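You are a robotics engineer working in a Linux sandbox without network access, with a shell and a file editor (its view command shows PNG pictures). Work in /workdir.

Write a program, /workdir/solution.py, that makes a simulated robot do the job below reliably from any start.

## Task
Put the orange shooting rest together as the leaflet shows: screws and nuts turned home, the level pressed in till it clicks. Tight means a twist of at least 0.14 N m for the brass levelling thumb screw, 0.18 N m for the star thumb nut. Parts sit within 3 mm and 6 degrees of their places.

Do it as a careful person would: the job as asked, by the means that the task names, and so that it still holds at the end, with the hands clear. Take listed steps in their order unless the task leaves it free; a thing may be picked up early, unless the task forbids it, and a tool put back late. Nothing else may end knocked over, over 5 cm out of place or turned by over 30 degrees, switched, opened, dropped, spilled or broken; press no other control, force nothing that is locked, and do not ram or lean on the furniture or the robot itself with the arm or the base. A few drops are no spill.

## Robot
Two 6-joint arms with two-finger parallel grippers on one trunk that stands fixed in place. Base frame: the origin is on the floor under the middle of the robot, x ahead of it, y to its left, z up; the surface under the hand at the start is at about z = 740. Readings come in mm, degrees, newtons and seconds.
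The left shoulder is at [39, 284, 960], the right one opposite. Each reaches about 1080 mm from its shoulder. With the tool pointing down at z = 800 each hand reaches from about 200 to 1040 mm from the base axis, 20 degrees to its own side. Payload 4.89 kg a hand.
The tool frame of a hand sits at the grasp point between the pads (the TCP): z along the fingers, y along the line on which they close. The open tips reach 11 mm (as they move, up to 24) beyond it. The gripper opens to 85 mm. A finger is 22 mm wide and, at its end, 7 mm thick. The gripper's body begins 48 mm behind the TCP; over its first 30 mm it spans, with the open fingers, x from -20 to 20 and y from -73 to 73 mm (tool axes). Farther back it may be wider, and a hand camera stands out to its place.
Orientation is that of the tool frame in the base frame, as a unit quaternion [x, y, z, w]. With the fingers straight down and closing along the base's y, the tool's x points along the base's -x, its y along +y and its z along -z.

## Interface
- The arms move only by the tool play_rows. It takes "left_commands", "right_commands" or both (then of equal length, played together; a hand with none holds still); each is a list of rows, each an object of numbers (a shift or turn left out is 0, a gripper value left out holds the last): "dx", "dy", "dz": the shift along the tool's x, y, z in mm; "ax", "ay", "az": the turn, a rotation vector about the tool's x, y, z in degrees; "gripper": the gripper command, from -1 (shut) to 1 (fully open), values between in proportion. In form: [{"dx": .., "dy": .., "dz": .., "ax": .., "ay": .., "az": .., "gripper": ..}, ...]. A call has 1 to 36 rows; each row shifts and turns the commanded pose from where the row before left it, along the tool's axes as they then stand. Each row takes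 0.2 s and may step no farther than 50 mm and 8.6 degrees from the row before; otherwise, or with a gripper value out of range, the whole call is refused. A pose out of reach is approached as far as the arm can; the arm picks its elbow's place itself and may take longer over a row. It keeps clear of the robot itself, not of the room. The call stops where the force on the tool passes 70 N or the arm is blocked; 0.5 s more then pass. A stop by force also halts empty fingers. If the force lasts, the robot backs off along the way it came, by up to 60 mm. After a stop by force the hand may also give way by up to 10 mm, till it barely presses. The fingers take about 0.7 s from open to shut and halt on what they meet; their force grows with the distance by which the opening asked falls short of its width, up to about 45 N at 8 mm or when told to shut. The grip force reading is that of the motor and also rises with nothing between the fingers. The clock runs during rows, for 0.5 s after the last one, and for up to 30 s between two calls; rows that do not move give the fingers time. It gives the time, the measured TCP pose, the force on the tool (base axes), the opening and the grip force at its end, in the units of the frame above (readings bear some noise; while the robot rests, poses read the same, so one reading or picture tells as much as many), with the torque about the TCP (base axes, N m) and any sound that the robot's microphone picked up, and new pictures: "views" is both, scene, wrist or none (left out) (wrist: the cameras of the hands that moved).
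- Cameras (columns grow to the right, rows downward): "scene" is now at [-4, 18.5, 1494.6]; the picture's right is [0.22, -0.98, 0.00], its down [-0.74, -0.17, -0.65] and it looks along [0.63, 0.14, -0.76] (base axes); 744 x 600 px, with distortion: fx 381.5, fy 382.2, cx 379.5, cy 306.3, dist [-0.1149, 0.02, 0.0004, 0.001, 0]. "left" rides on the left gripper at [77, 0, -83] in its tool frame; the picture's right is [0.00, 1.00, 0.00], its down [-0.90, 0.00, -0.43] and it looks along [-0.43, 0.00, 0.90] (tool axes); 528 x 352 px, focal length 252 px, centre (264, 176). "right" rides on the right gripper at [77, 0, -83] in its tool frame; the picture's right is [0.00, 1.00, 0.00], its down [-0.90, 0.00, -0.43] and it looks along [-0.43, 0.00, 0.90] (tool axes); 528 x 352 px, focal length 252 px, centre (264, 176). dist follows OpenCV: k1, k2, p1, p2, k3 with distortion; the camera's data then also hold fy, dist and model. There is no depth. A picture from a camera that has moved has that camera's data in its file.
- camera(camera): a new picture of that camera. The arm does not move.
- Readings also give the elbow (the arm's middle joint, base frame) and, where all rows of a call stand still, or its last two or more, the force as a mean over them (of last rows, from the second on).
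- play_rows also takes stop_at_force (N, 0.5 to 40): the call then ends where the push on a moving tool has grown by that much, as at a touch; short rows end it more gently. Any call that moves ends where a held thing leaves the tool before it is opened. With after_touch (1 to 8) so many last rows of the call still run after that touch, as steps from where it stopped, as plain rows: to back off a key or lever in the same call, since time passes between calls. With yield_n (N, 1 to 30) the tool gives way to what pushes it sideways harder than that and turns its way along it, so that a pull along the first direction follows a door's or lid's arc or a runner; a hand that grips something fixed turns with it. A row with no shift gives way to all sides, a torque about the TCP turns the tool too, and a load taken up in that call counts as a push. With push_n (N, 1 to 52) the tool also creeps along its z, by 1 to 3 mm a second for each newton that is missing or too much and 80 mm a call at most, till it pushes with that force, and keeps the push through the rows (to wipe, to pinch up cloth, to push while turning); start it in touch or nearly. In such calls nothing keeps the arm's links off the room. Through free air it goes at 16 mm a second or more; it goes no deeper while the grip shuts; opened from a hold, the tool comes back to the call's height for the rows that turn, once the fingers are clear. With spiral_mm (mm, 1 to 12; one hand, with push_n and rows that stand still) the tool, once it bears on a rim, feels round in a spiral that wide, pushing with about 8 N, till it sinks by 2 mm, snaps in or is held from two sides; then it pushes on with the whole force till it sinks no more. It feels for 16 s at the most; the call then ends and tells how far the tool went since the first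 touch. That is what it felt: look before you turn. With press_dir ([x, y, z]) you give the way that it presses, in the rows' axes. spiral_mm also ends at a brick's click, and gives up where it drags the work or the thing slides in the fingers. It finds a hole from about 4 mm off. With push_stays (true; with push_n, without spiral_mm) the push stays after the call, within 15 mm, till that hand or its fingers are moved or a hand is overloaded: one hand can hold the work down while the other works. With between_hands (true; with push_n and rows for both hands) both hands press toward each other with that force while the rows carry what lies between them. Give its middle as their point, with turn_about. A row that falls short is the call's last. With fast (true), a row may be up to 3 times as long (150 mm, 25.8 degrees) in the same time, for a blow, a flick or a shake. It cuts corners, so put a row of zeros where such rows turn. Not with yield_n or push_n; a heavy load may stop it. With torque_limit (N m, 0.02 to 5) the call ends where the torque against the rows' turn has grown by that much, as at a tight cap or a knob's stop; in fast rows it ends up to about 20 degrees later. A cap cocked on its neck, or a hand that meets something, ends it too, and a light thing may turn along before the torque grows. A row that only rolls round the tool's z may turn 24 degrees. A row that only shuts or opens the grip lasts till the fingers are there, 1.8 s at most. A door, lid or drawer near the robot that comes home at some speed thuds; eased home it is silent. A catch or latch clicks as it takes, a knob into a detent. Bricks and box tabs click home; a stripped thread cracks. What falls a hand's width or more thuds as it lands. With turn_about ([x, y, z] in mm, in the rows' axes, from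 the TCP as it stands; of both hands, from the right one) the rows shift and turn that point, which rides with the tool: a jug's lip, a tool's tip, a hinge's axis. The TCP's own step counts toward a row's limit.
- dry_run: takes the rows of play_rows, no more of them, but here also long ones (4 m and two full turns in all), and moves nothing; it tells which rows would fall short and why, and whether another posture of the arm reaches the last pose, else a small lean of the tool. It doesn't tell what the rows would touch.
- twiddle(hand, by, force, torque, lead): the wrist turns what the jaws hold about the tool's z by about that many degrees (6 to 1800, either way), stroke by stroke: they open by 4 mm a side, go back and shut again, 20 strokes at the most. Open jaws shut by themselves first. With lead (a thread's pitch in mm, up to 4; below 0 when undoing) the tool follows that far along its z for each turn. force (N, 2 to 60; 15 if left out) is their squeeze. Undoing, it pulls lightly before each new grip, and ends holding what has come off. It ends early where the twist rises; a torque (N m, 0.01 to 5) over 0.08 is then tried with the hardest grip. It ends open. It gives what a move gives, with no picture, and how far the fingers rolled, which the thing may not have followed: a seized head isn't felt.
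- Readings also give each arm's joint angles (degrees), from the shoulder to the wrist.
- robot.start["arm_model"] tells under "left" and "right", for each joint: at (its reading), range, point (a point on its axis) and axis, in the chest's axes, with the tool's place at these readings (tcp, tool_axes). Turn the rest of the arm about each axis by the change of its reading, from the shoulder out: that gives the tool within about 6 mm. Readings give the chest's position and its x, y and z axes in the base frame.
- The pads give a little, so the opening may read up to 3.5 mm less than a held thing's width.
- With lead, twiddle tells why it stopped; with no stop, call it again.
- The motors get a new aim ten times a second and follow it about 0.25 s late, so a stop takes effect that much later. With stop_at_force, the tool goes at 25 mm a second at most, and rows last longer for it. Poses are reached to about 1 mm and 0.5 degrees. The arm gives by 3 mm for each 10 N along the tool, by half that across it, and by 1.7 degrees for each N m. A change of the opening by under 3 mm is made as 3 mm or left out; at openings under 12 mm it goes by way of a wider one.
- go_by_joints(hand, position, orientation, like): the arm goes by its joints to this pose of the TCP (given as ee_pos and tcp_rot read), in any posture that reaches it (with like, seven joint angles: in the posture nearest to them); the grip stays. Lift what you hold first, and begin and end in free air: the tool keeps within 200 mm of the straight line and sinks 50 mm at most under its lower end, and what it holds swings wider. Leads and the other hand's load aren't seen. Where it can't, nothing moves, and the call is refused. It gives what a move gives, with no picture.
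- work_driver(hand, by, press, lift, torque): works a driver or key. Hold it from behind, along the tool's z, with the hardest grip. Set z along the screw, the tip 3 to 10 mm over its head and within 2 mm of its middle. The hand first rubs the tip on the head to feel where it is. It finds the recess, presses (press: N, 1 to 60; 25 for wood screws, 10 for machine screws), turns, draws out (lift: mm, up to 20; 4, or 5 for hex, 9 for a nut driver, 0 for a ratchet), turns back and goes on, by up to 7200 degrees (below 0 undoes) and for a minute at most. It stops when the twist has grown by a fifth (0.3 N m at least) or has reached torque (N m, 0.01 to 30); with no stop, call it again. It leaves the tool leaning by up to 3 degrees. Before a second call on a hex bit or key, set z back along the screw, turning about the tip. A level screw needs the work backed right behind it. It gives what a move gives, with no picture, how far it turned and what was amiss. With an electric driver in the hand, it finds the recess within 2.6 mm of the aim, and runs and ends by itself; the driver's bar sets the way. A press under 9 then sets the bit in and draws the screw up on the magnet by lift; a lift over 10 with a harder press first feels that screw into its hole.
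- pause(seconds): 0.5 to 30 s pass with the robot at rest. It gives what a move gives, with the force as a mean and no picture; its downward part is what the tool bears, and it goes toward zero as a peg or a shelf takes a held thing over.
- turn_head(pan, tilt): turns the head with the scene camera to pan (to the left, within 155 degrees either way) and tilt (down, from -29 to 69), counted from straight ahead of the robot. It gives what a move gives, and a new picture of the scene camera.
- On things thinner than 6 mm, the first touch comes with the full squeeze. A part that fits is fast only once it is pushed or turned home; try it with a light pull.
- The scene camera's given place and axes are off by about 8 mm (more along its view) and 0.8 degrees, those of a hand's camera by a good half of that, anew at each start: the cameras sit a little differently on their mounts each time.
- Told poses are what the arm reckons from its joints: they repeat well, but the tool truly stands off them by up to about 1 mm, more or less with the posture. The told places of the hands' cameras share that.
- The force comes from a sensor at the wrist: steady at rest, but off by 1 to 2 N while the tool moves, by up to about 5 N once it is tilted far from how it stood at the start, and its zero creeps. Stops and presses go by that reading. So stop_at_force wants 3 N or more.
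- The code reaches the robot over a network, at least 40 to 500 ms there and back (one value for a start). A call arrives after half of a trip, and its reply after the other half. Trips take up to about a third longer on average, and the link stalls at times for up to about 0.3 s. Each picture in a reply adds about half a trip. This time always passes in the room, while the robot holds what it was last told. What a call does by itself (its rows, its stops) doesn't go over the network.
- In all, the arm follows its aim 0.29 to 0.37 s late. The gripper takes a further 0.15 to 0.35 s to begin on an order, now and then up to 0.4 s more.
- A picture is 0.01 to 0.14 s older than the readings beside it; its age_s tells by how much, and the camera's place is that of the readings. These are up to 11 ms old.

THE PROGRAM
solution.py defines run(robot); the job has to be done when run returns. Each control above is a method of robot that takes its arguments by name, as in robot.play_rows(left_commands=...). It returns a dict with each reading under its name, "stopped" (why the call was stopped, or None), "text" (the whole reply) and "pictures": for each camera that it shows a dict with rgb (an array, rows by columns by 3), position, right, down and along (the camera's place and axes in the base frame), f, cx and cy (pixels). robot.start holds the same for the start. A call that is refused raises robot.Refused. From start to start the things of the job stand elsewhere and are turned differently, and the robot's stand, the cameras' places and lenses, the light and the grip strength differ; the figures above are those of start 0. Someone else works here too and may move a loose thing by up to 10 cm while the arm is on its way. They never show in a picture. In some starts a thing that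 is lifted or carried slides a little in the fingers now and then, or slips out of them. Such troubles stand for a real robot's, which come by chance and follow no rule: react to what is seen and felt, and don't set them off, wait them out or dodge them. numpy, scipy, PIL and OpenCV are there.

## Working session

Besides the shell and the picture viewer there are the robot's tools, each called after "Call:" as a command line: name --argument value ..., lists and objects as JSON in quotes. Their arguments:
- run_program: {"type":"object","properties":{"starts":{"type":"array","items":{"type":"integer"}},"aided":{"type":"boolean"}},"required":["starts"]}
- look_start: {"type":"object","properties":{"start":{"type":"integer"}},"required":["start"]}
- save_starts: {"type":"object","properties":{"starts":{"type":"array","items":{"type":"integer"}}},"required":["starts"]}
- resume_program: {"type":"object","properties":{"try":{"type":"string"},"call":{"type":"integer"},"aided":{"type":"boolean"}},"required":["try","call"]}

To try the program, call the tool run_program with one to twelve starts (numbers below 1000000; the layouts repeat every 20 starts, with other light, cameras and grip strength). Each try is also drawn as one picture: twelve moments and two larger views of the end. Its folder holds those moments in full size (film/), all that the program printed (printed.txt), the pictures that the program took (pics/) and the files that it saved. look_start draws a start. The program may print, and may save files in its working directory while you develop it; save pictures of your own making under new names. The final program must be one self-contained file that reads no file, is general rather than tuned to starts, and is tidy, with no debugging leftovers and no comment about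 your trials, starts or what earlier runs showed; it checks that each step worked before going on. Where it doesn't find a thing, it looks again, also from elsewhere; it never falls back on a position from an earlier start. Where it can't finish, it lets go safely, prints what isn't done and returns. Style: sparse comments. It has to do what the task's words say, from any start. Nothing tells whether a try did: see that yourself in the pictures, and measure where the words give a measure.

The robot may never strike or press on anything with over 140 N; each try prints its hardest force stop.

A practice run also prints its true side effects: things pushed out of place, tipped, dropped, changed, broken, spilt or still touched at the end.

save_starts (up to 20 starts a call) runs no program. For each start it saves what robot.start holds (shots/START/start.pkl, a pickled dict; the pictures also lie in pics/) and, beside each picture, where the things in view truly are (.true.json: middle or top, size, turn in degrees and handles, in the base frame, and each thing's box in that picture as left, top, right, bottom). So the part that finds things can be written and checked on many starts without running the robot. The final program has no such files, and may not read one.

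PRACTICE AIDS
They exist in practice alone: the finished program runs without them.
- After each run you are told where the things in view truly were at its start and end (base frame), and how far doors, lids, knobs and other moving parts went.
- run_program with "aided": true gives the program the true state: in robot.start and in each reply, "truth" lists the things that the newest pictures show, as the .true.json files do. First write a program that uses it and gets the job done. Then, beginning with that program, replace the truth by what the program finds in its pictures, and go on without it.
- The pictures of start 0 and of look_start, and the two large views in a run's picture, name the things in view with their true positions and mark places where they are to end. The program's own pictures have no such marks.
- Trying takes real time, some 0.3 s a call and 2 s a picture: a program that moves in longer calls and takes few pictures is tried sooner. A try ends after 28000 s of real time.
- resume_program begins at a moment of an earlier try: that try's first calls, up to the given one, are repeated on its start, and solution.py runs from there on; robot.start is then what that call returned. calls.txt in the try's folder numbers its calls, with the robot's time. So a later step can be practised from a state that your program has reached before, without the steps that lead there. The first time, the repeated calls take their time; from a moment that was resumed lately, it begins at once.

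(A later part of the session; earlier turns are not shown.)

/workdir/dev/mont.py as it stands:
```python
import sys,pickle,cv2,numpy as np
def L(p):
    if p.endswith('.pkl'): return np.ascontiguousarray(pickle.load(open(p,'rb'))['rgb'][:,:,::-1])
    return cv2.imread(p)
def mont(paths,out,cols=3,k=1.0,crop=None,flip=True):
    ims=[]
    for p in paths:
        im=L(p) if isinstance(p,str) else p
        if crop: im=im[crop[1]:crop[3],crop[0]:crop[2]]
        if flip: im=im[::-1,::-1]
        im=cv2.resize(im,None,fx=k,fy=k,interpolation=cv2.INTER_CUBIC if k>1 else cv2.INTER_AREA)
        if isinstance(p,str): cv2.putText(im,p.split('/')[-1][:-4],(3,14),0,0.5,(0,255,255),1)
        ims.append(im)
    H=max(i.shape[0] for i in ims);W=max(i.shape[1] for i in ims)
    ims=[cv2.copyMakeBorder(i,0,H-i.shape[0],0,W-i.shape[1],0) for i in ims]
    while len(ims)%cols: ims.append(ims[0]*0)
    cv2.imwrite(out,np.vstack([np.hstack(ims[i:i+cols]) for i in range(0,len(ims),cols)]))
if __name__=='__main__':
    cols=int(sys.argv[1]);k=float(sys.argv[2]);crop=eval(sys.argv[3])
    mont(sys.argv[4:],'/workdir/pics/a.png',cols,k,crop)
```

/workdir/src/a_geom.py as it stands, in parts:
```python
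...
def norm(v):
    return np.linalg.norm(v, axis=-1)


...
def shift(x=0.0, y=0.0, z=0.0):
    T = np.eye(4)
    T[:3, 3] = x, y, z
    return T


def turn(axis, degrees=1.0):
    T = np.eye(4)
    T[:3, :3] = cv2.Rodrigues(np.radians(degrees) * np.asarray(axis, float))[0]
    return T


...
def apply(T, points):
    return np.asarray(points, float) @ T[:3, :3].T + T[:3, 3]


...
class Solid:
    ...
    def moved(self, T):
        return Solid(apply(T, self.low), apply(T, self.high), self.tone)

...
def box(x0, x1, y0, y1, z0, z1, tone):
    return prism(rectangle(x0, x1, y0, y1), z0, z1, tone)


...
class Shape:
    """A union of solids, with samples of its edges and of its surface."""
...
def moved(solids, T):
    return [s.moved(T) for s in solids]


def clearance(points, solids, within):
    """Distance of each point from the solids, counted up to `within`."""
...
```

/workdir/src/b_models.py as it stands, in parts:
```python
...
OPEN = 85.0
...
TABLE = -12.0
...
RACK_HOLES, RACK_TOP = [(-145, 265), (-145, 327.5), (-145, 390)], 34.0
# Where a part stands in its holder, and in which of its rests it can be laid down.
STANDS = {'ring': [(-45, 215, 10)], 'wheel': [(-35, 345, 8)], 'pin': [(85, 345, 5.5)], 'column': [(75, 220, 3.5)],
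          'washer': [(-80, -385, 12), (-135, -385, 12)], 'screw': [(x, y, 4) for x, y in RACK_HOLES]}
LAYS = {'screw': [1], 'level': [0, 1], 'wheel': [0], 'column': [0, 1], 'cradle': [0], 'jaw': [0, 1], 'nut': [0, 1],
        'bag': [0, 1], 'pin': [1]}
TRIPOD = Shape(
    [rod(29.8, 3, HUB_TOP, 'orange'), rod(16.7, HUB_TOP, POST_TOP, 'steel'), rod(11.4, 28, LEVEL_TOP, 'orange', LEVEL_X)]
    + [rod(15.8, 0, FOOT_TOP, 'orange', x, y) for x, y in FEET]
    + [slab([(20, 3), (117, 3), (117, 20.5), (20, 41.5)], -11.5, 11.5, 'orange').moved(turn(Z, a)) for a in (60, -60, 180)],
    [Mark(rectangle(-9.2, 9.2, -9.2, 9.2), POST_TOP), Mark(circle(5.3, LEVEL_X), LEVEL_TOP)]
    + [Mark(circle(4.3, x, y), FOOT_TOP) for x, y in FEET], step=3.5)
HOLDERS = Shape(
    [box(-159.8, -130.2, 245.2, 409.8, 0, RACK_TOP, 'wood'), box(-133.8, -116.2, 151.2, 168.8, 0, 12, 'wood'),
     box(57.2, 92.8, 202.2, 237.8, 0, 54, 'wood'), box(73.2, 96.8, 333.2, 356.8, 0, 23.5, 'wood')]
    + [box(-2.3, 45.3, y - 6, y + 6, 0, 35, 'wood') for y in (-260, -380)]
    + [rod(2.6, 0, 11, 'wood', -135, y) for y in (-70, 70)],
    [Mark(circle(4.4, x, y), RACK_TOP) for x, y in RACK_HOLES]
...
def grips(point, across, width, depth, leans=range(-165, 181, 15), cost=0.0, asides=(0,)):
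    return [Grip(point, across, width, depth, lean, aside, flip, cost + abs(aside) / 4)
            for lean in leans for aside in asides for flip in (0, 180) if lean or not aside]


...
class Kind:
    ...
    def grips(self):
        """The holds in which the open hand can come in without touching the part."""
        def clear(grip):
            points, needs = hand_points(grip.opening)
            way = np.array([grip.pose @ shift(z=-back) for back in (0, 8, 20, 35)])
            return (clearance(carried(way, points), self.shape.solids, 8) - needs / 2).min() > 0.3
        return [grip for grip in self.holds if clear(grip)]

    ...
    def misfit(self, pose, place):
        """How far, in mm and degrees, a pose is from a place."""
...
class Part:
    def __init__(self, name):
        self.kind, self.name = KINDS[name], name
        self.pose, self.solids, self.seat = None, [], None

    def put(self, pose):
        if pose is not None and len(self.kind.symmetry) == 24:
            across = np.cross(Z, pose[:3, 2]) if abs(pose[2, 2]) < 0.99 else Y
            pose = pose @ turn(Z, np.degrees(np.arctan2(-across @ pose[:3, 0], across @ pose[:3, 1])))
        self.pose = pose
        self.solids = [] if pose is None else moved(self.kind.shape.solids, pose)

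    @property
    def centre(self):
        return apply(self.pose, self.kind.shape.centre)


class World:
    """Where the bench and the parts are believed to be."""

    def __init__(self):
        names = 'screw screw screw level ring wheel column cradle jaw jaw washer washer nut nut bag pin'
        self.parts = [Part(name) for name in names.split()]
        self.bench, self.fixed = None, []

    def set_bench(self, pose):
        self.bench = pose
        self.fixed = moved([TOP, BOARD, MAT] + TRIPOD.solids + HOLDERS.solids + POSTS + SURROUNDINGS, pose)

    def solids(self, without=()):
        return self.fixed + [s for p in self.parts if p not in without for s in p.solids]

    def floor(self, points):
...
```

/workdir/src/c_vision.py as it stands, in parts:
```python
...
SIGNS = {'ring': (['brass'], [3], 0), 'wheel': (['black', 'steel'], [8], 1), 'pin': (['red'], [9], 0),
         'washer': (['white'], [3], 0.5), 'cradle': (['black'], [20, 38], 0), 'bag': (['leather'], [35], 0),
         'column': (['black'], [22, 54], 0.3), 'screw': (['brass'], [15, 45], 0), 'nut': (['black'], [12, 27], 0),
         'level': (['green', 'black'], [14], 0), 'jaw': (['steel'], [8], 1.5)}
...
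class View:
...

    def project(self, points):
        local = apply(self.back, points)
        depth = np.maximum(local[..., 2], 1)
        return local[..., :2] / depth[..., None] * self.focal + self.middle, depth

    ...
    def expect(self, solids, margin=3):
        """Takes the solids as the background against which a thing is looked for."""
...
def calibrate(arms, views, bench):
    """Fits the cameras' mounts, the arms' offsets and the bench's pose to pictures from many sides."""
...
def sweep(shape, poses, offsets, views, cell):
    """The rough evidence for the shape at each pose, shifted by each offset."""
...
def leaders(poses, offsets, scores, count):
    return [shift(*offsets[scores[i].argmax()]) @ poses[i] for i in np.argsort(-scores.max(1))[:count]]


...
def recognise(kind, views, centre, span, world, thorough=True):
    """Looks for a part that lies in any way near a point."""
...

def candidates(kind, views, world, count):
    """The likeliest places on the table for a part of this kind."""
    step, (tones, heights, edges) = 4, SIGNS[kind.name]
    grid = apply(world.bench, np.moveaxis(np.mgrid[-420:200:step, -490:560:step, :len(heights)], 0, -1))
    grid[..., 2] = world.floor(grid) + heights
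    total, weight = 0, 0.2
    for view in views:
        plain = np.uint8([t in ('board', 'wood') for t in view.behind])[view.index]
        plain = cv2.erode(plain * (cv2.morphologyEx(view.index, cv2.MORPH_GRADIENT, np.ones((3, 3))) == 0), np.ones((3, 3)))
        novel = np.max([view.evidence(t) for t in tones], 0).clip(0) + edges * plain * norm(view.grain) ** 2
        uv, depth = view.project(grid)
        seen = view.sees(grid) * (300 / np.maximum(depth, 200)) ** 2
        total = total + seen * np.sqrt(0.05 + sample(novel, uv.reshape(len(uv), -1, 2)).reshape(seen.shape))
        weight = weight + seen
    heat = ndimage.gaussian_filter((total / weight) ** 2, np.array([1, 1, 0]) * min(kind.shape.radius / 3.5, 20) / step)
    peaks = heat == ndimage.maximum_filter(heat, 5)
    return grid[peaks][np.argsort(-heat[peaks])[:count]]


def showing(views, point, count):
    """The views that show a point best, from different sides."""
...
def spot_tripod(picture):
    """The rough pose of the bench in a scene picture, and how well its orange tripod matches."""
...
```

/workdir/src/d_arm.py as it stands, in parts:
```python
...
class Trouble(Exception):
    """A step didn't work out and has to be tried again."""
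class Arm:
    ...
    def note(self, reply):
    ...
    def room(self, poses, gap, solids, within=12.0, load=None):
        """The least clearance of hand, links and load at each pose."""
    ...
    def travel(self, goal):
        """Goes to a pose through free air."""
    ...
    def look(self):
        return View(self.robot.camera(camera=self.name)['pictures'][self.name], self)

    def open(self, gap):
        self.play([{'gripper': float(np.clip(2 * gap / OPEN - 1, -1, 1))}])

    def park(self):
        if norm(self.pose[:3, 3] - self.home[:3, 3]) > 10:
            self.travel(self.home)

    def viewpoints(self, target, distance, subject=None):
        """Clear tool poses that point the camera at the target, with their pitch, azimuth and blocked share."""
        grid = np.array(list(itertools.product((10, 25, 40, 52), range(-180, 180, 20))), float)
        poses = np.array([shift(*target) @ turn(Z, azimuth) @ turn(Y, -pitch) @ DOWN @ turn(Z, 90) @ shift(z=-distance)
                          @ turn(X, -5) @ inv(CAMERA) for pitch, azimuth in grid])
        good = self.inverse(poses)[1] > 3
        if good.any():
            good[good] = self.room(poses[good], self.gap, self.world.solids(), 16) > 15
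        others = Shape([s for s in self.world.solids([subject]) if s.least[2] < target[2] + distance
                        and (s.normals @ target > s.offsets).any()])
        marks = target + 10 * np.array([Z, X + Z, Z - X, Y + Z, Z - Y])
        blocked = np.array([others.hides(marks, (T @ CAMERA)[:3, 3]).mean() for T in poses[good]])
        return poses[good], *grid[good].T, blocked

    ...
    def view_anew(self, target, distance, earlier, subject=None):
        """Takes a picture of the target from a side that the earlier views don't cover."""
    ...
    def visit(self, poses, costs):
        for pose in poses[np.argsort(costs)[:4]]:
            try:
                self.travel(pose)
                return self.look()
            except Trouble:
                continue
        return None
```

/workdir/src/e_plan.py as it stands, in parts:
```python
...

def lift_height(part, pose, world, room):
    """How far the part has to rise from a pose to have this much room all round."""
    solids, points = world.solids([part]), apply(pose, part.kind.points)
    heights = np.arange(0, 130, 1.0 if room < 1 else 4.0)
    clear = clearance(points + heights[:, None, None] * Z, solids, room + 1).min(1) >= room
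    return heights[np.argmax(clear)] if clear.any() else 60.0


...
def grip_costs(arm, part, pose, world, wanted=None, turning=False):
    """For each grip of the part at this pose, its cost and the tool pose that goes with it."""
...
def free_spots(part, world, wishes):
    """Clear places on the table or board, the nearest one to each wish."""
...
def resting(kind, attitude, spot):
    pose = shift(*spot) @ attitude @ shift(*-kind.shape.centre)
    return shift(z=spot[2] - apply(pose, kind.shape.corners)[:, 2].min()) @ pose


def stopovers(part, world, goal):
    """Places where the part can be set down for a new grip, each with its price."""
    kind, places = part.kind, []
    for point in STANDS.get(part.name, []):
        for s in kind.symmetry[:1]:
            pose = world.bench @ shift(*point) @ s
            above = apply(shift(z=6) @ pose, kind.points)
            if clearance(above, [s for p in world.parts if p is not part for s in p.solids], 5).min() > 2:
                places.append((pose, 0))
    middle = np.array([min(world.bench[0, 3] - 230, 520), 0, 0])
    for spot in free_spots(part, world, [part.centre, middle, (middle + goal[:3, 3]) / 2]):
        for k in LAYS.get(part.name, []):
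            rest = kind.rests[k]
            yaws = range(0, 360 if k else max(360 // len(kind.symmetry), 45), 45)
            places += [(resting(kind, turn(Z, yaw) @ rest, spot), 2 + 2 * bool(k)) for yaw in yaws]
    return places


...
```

View /workdir/start0/pics/000_scene.png

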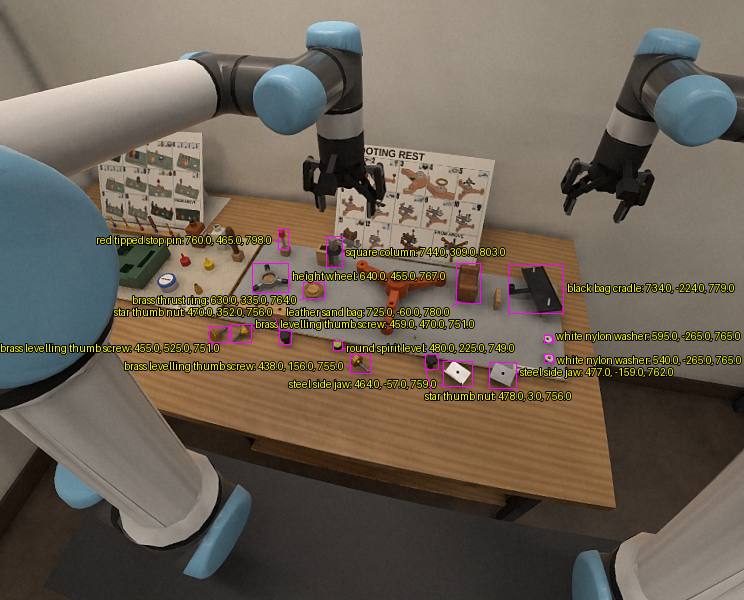

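```bash
cd /workdir && ls pics; ls runs/002_start1 runs/002_start1/pics runs/003_start1/pics runs/004_start1/pics| head -80; cat shots/0/pics/000_scene.true.json | head -c 2500
```

```text
a.png
all0.png
all1.png
b.png
b825.png
b900.png
b970.png
r0.png
r1.png
r10.png
r14.png
r15.png
r17.png
r18.png
r4.png
r5.png
r6.png
r7.png
r9.png
runs/002_start1:
pics

runs/002_start1/pics:
000_left.json
000_left.png
000_right.json
000_right.png
000_scene.json
000_scene.png

runs/003_start1/pics:
000_left.json
000_left.png
000_right.json
000_right.png
000_scene.json
000_scene.png
005_left.json
005_left.png
007_left.json
007_left.png
009_left.json
009_left.png
011_left.json
011_left.png
014_left.json
014_left.png
016_left.json
016_left.png
018_left.json
018_left.png
020_left.json
020_left.png
023_left.json
023_left.png
025_left.json
025_left.png
027_left.json
027_left.png
029_left.json
029_left.png
032_left.json
032_left.png

runs/004_start1/pics:
000_left.json
000_left.png
000_right.json
000_right.png
000_scene.json
000_scene.png
003_left.json
003_left.png
006_left.json
006_left.png
008_left.json
008_left.png
011_left.json
011_left.png
013_left.json
013_left.png
015_left.json
015_left.png
018_left.json
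018_left.png
021_left.json
021_left.png
023_left.json
023_left.png
026_left.json
026_left.png
028_left.json
028_left.png
031_left.json
031_left.png
033_left.json
033_left.png
036_left.json
036_left.png
{"time_s": 0.0, "things": [{"name": "brass thrust ring", "centre": [630.0, 335.0, 764.0], "size": [54.0, 54.0, 4.0], "yaw": -90.0, "tilt": 0, "foot_top_z": [762.0, 766.0], "box": [303, 282, 324, 298]}, {"name": "height wheel", "centre": [640.0, 455.0, 767.0], "size": [87.0, 101.0, 14.0], "yaw": -90.0, "tilt": 0, "foot_top_z": [760.0, 774.0], "box": [252, 263, 288, 292]}, {"name": "square column", "centre": [744.0, 309.0, 803.0], "size": [44.0, 44.0, 94.0], "yaw": 143.0, "tilt": 1, "foot_top_z": [756.0, 850.0], "box": [326, 236, 342, 267]}, {"name": "black bag cradle", "centre": [734.0, -224.0, 779.0], "size": [172.0, 113.0, 58.0], "yaw": 10.0, "tilt": 13, "foot_top_z": [729.0, 829.0], "box": [508, 265, 563, 313]}, {"name": "red tipped stop pin", "centre": [760.0, 465.0, 798.0], "size": [18.0, 18.0, 83.0], "yaw": -90.0, "tilt": 0, "foot_top_z": [757.0, 840.0], "box": [278, 229, 288, 249]}, {"name": "steel side jaw", "centre": [464.0, -57.0, 759.0], "size": [39.0, 50.0, 28.0], "yaw": -30.0, "tilt": 19, "foot_top_z": [740.0, 779.0], "box": [443, 361, 472, 386]}, {"name": "white nylon washer", "centre": [595.0, -265.0, 765.0], "size": [20.0, 20.0, 3.0], "yaw": -90.0, "tilt": 0, "foot_top_z": [764.0, 767.0], "box": [544, 335, 552, 343]}, {"name": "steel side jaw", "centre": [477.0, -159.0, 762.0], "size": [39.0, 50.0, 28.0], "yaw": -18.0, "tilt": 30, "foot_top_z": [740.0, 784.0], "box": [489, 362, 516, 388]}, {"name": "white nylon washer", "centre": [540.0, -265.0, 765.0], "size": [20.0, 20.0, 3.0], "yaw": -90.0, "tilt": 0, "foot_top_z": [764.0, 767.0], "box": [544, 354, 553, 362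]}, {"name": "leather sand bag", "centre": [725.0, -60.0, 780.0], "size": [90.0, 50.0, 56.0], "yaw": 0.0, "tilt": 0, "foot_top_z": [752.0, 808.0], "box": [456, 263, 480, 303]}, {"name": "brass levelling thumb screw", "centre": [459.0, 470.0, 751.0], "size": [30.0, 30.0, 47.0], "yaw": 143.0, "tilt": 72, "foot_top_z": [729.0, 772.0], "box": [231, 324, 251, 342]}, {"name": "brass levelling thumb screw", "centre": [455.0, 525.0, 751.0], "size": [30.0, 30.0, 47.0], "yaw": -21.0, "tilt": 72, "foot_top_z": [729.0, 772.0], "box": [209, 326, 228, 342]}, {"name": "brass levelling thumb screw", "centre": [438.0, 156.0, 755.0], "size": [30.0, 30.0, 47.0], "yaw": -124.0, "tilt": 90, "foot_top_z": [740.0, 770.0], "box": [350, 354, 370, 373]}, {"name": "round spirit level", "centre": [480.0, 225.0, 749.0], "size": [22.0, 22.0, 19.0], "yaw": 88.0, "tilt": 0, "foot_top_z": [740.0, 759.0], "box": [333, 3
```

```bash
cd /workdir && python dev/mont.py 3 1.0 None runs/003_start1/pics/0{05,07,09,11,14,16,18,20,23,25,27,29}_left.png && cp pics/a.png pics/leaf.png; cat runs/009_start1/printed.txt | head; ls runs/009_start1; head -20 runs/009_start1/calls.txt
```

```text
calls.txt
data.pkl
film
film.png
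log.txt
pics
printed.txt
solution.py
1 3.2 s play_rows
2 5.1 s play_rows
3 5.2 s camera
4 9.6 s play_rows
5 9.7 s camera
6 12.1 s play_rows
7 12.1 s camera
8 15.2 s play_rows
9 15.2 s camera
10 20.7 s play_rows
11 20.8 s camera
12 23.3 s play_rows
13 23.4 s camera
14 26.8 s play_rows
15 26.9 s camera
16 29.1 s play_rows
17 29.2 s camera
18 31.2 s play_rows
19 31.3 s camera
20 33.3 s play_rows
```

View /workdir/pics/leaf.png

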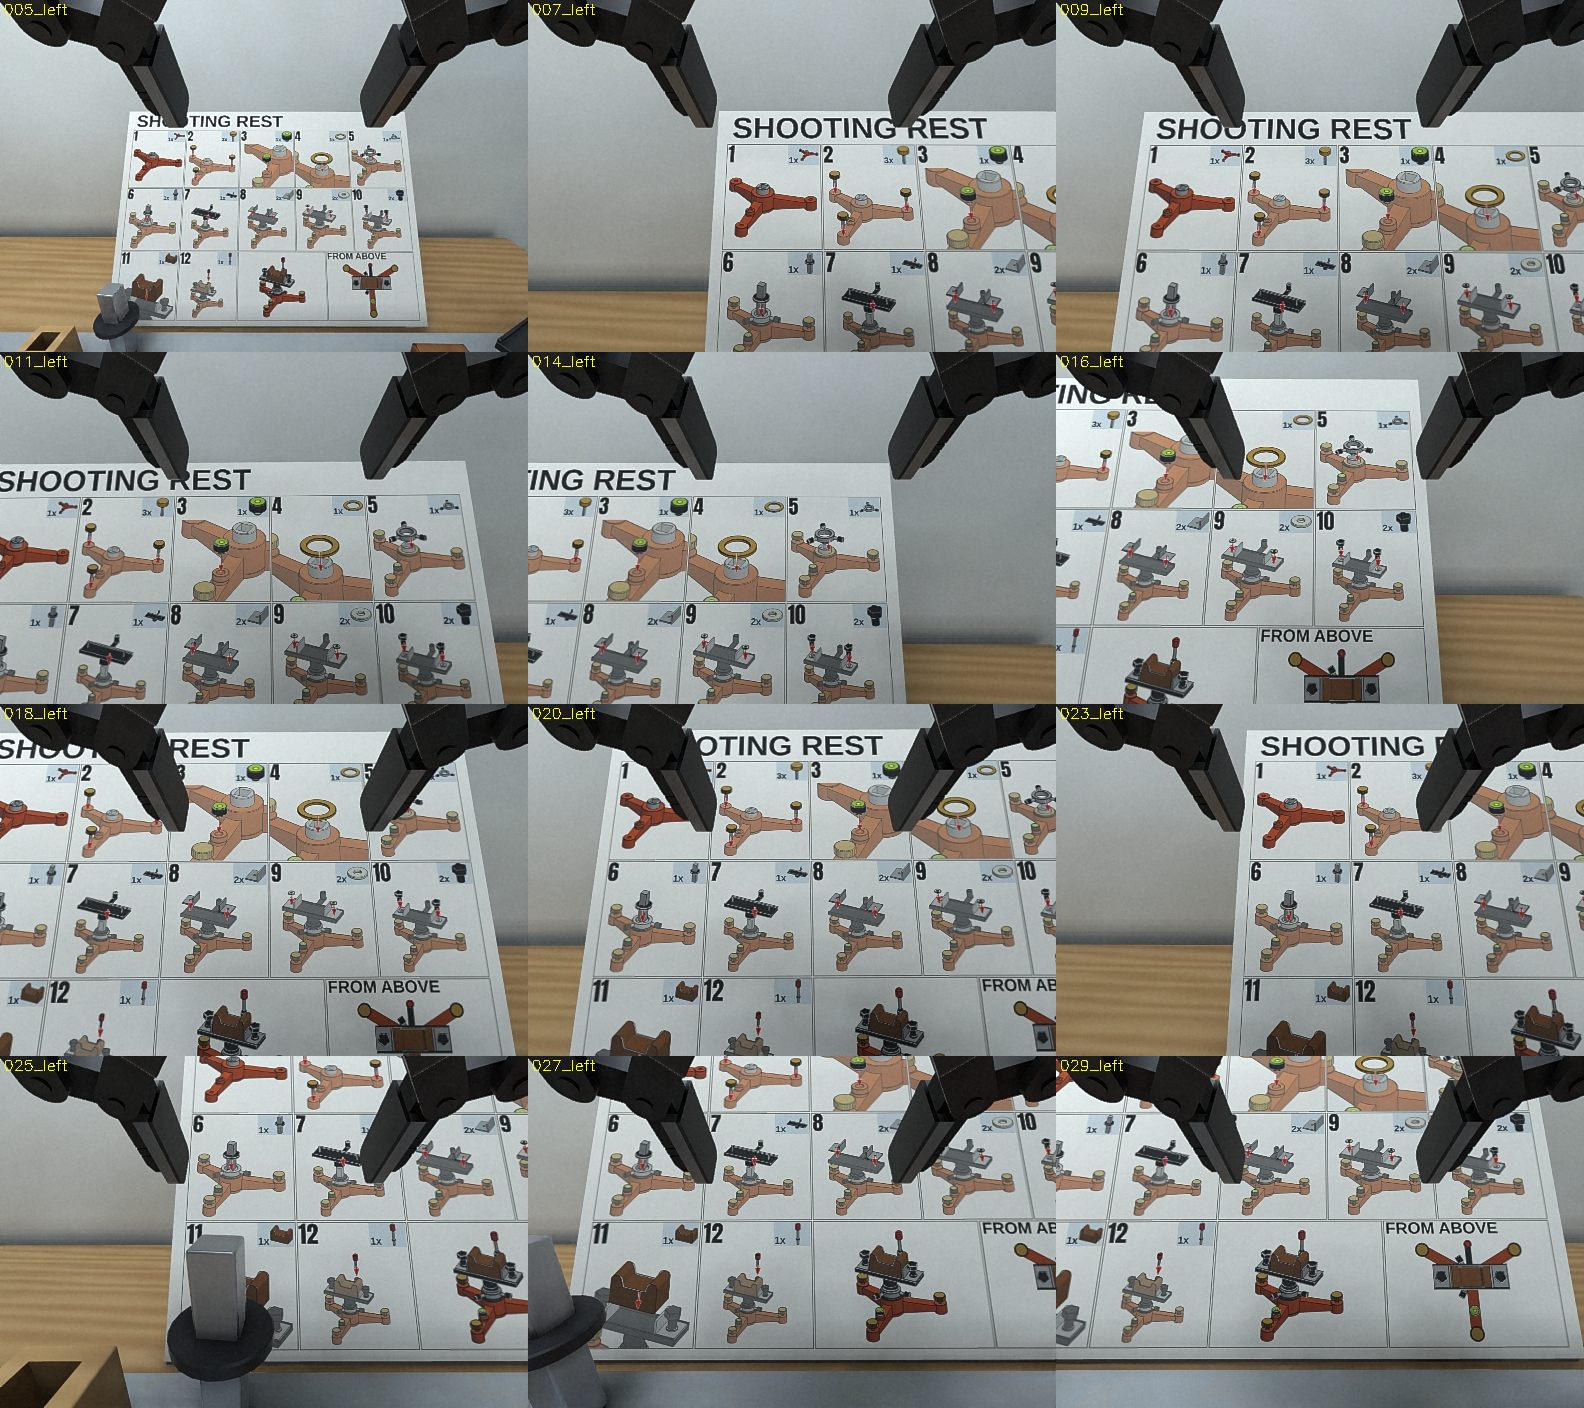

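```bash
cd /workdir && python - <<'EOF'
import re
p='src/b_models.py'; s=open(p).read()
s=s.replace("""# Where a part stands in its holder, and in which of its rests it can be laid down.
STANDS = {'ring': [(-45, 215, 10)], 'wheel': [(-35, 345, 8)], 'pin': [(85, 345, 5.5)], 'column': [(75, 220, 3.5)],
          'washer': [(-80, -385, 12), (-135, -385, 12)], 'screw': [(x, y, 4) for x, y in RACK_HOLES]}
""","""# Where a part stands in its holder and how deep, and in which of its rests it can be laid down.
STANDS = {'ring': [(-45, 215, 10, 5)], 'wheel': [(-35, 345, 8, 6)], 'pin': [(85, 345, 5.5, 18)],
          'column': [(75, 220, 3.5, 50.5)], 'washer': [(-80, -385, 12, 5), (-135, -385, 12, 5)],
          'screw': [(x, y, 4, 30) for x, y in RACK_HOLES]}
""")
s=s.replace("""        self.pose, self.solids, self.seat = None, [], None
""","""        self.pose, self.solids, self.seat, self.views = None, [], None, []
""")
s=s.replace("""        self.pose = pose
        self.solids = []""","""        self.pose, self.views = pose, []
        self.solids = []""")
s=s.replace("""        self.bench, self.fixed = None, []
""","""        self.bench, self.fixed, self.unseen = None, [], []
""")
s=s.replace("""        return self.fixed + [s for p in self.parts if p not in without for s in p.solids]
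""","""        return self.fixed + self.unseen + [s for p in self.parts if p not in without for s in p.solids]
""")
open(p,'w').write(s)

p='src/d_arm.py'; s=open(p).read()
s=s.replace("""            good[good] = self.room(poses[good], self.gap, self.world.solids(), 16) > 15
""","""            good[good] = np.min([self.room(poses[good], gap, self.world.solids(), 16) for gap in (self.gap, OPEN)], 0) > 15
""")
s=s.replace("""                self.travel(pose)
                return self.look()
""","""                self.travel(pose)
                if self.gap < OPEN - 5:
                    self.open(OPEN)
                return self.look()
""")
s=s.replace("""        others = Shape([s for s in self.world.solids([subject]) if s.least[2] < target[2] + distance
                        and (s.normals @ target > s.offsets).any()])
""","""        others = Shape([s for s in self.world.solids([subject]) if (s.normals @ target > s.offsets).any()])
""")
open(p,'w').write(s)

p='src/e_plan.py'; s=open(p).read()
a=s.index('def stopovers'); 
s=s[:a]+'''def stopovers(part, world, toward):
    """Places where the part can be set down for a new grip, or to be out of the way."""
    kind, places = part.kind, []
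    for *point, depth in STANDS.get(part.name, []):
        pose = world.bench @ shift(*point)
        above = apply(shift(z=6) @ pose, kind.points)
        if clearance(above, [s for p in world.parts if p is not part for s in p.solids], 5).min() > 2:
            places.append(Place(pose, depth, guide=(HOLDERS, world.bench)))
    middle = np.array([min(world.bench[0, 3] - 230, 520), 0, 0])
    for spot in free_spots(part, world, [part.centre, middle, (middle + toward) / 2]):
        for k in LAYS.get(part.name, []):
            yaws = range(0, 360 if k else max(360 // len(kind.symmetry), 45), 45)
            places += [Place(resting(kind, turn(Z, yaw) @ kind.rests[k], spot), price=2 + 2 * bool(k)) for yaw in yaws]
    return places


class Move:
    """Taking a part with one grip, and putting it in a place."""

    def __init__(self, arms, part, start, end, place):
        a, g = np.unravel_index(np.argmin(start[0] + end[0]), end[0].shape)
        self.arm, self.part, self.grip, self.place = arms[a], part, part.kind.grips[g], place
        self.take, self.leave = start[1][a, g], end[1][a, g]


def plan(arms, part, goals, world):
    """The next move toward one of the goals."""
    def costs(pose, wanted=None, turning=False):
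        return [np.array(k) for k in zip(*[grip_costs(arm, part, pose, world, wanted, turning) for arm in arms])]

    def hop(a, b):
        return (a[0] + b[0]).min() + 5

    start, ends = costs(part.pose), [costs(goal.release, goal.wanted, goal.wanted is not None) for goal in goals]
    ways = [(hop(start, end) + goal.price, end, goal) for end, goal in zip(ends, goals)]
    if min(way[0] for way in ways) > 14:
        stops = []
        for place in stopovers(part, world, goals[0].pose[:3, 3]):
            if place.price and min(way[0] for way in ways) < 22:
                break
            stop = costs(place.pose)
            stops.append((stop, place, place.price + min(hop(stop, end) for end in ends)))
            ways.append((hop(start, stop) + stops[-1][2], stop, place))
        ways += [(hop(start, a) + place.price + hop(a, b) + onward, a, place)
                 for a, place, _ in stops for b, _, onward in stops if b is not a]
    total, end, place = min(ways, key=lambda way: way[0])
    if not np.isfinite(total):
        raise Trouble('no way to bring the %s there' % part.name)
    return Move(arms, part, start, end, place)
'''
s=s.replace('''def lift_height(''','''class Place:
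    """Where a part can be put: it enters `depth` above the pose, and is let go up to `drop` above it.

    The guide is the shape, with its pose, that the place belongs to.
    """

    def __init__(self, pose, depth=0.0, drop=0.0, guide=None, price=0.0, wanted=None):
        self.pose, self.depth, self.drop, self.guide, self.price, self.wanted = pose, depth, drop, guide, price, wanted
        self.release = shift(z=drop) @ pose


def lift_height(''',1)
open(p,'w').write(s)
EOF
cat > src/f_look.py <<'EOF'


# ---------------------------------------------------------------- finding things

SEEN, SURE = 0.27, 0.48


class Lookout:
    """Moves the cameras about to find the bench and the parts."""

    def __init__(self, robot, world, arms):
        self.robot, self.world, self.arms = robot, world, arms

    def use(self, arm):
        for other in self.arms:
            if other is not arm:
                other.park()
        return arm

    def spot_bench(self):
        picture = self.robot.start['pictures']['scene']
        for pan, tilt in ((0, 50), (25, 45), (-25, 45), (0, 35), (0, 60)):
            bench, match = spot_tripod(picture)
            if match > 0.55:
                return bench
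            picture = self.robot.turn_head(pan=pan, tilt=tilt)['pictures']['scene']
        raise Trouble('the tripod base is nowhere to be seen')

    def set_grey(self, arm, views):
        board = [v.image[v.expect(self.world.fixed).behind[v.index] == 'board'] for v in views]
        arm.grey = 2 * np.log(np.median([np.median(b, 0) for b in board if len(b)], 0))

    def tour(self, arm, stops):
        views = [self.use(arm).view(apply(self.world.bench, target), *side) for target, *side in stops]
        return [v for v in views if v]

    def overview(self, arm, twist=0):
        """Pictures of this arm's half of the table."""
        stops = ((-200, 110, 0), (-200, 350, 20), (20, 340, -20), (0, 140, -40), (40, 190, 60))
        return self.tour(arm, [((x, y * arm.side, 0), 330, 15 + abs(twist) / 4, (azimuth + twist) * arm.side)
                               for x, y, azimuth in stops])

    def set_up(self):
        """Finds the bench, calibrates the cameras on it, and finds the parts."""
        world, hub = self.world, (-15, 0, 35)
        world.set_bench(self.spot_bench())
        world.unseen = [box(-420, 150, -480, 560, TABLE, 100, None).moved(world.bench)]
        first = self.tour(self.arms[0], [(hub, 300, 25, 0), (hub, 300, 25, -60)])
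        if not first:
            raise Trouble('the tripod base is out of reach')
        self.set_grey(self.arms[0], first)
        poses = np.array([world.bench @ turn(Z, yaw) for yaw in (-4, -2, 0, 2, 4)])
        offsets = np.mgrid[-60:61:3, -60:61:3, :1].reshape(3, -1).T
        scores = sweep(TRIPOD, poses, offsets, [v.expect(world.fixed[:3]) for v in first], 3)
        world.set_bench(leaders(poses, offsets, scores, 1)[0])
        close, wide = [], list(first)
        for arm in self.arms:
            sides = ((230, 40, -60), (230, 25, -140), (230, 40, 40), (230, 10, 100), (300, 25, 0))
            close += self.tour(arm, [(hub, distance, pitch, azimuth * arm.side) for distance, pitch, azimuth in sides])
            wide += close[-1:] + self.overview(arm)
        world.set_bench(calibrate(self.arms, [v.expect([], 16) for v in set(close + wide)], world.bench))
        for arm in self.arms:
            self.set_grey(arm, [v for v in close if v.arm is arm])
            arm.note(arm.reply)
            arm.aim = shift(*arm.bias) @ arm.aim
        world.unseen = []
        wide = [v.afresh() for v in wide]
        doubtful = []
        for name in SIGNS:
            parts = [p for p in world.parts if p.name == name]
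            found = self.guesses(parts, wide) + [(None, 0)] * len(parts)
            for part, (pose, quality) in zip(parts, found):
                part.put(pose)
                doubtful += [part] * int(quality < SURE)
        for part in doubtful:
            self.find(part, wide)

    def taken(self, pose, parts):
        """Whether one of these parts would lie where another is known to be."""
        kind = parts[0].kind
        others = [s for p in self.world.parts if p not in parts for s in p.solids]
        return np.mean(clearance(apply(pose, kind.points), others, 2) < 0.8) > 0.45

    def guesses(self, parts, views, near=None):
        """Poses for these parts of one kind, with their quality, the best first."""
        kind, world, found = parts[0].kind, self.world, []
        for view in views:
            view.expect(world.solids(parts))
        stands = [apply(world.bench, np.add(stand[:3], kind.shape.centre)) for stand in STANDS.get(kind.name, [])]
        points = list(candidates(kind, views, world, len(parts) + 4, near))
        for point in points + stands if kind.name == 'screw' else stands + points:
            chosen = showing(views, point, 3)
            if chosen:
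                span = max(12, kind.shape.radius / 3)
                pose, _, quality = recognise(kind, chosen, point, span, world, kind.name in ('jaw', 'cradle'))
                twins = [f for f in found if kind.misfit(pose, f[0])[0] < 18]
                if quality > 0.15 and not self.taken(pose, parts) and all(f[1] < quality for f in twins):
                    found = [f for f in found if all(f is not t for t in twins)] + [(pose, quality)]
            if sum(f[1] > SURE for f in found) >= len(parts):
                break
        return sorted(found, key=lambda f: -f[1])

    def close_ups(self, point, distance, count, subject, earlier=()):
        views = []
        for arm in sorted(self.arms, key=lambda a: norm(a.base - point) - 60 * a.busy):
            while len(views) < count and (view := self.use(arm).view_anew(point, distance, [*earlier, *views], subject)):
                views.append(view)
        return views

    def study(self, part):
        """Looks closely where the part should be, and tells whether it is there."""
        kind, views = part.kind, []
        distance = 150 + 0.65 * max(0, np.ptp(kind.shape.corners, axis=0).max() - 50)
        for count in (2, 1):
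            views += self.close_ups(part.centre, distance, count, part, views)
            if not views:
                return False
            for view in views:
                view.expect(self.world.solids([part]))
            pose, _, quality = recognise(kind, views, part.centre, max(12, kind.shape.radius / 4), self.world)
            if quality > 0.4 or quality < 0.12:
                break
        if quality < SEEN or self.taken(pose, [part]):
            return False
        part.put(pose)
        part.views = views
        return True

    def find(self, part, wide=()):
        """Gets a close look at the part: where it was, else around there, else anywhere on the table."""
        last = None if part.pose is None else part.centre
        if last is not None and self.study(part):
            return
        for twist in (None, 0, 70, -70):
            part.put(None)
            near = None
            if twist is not None:
                views = [v for arm in self.arms for v in self.overview(arm, twist)]
            elif wide or last is None:
                views = wide
            else:
                near, views = last, self.close_ups(last, 300, 3, part)
            for pose, _ in self.guesses([part], views, near)[:3] if views else ():
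                part.put(pose)
                if self.study(part):
                    return
        part.put(None)
        raise Trouble('the %s is nowhere to be seen' % part.name)
EOF
python - <<'EOF'
p='/workdir/src/c_vision.py'; s=open(p).read()
s=s.replace('''    def project(self, points):''','''    def afresh(self):
        """Forgets what was worked out with an earlier calibration."""
        self.__dict__.pop('colour', None)
        self.likelihoods = {}
        return self

    def project(self, points):''',1)
s=s.replace('''def candidates(kind, views, world, count):
    """The likeliest places on the table for a part of this kind."""''','''def candidates(kind, views, world, count, near=None):
    """The likeliest places on the table for a part of this kind."""''')
s=s.replace('''    peaks = heat == ndimage.maximum_filter(heat, 5)
''','''    peaks = (heat == ndimage.maximum_filter(heat, 5)) & (True if near is None else norm((grid - near)[..., :2]) < 170)
''')
open(p,'w').write(s)
p='/workdir/src/d_arm.py'; s=open(p).read()
s=s.replace('''    def park(self):
        if norm(self.pose[:3, 3] - self.home[:3, 3]) > 10:
''','''    @property
    def busy(self):
        return norm(self.pose[:3, 3] - self.home[:3, 3]) > 10

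    def park(self):
        if self.busy:
''')
open(p,'w').write(s)
EOF
```

```text
(no output)
```

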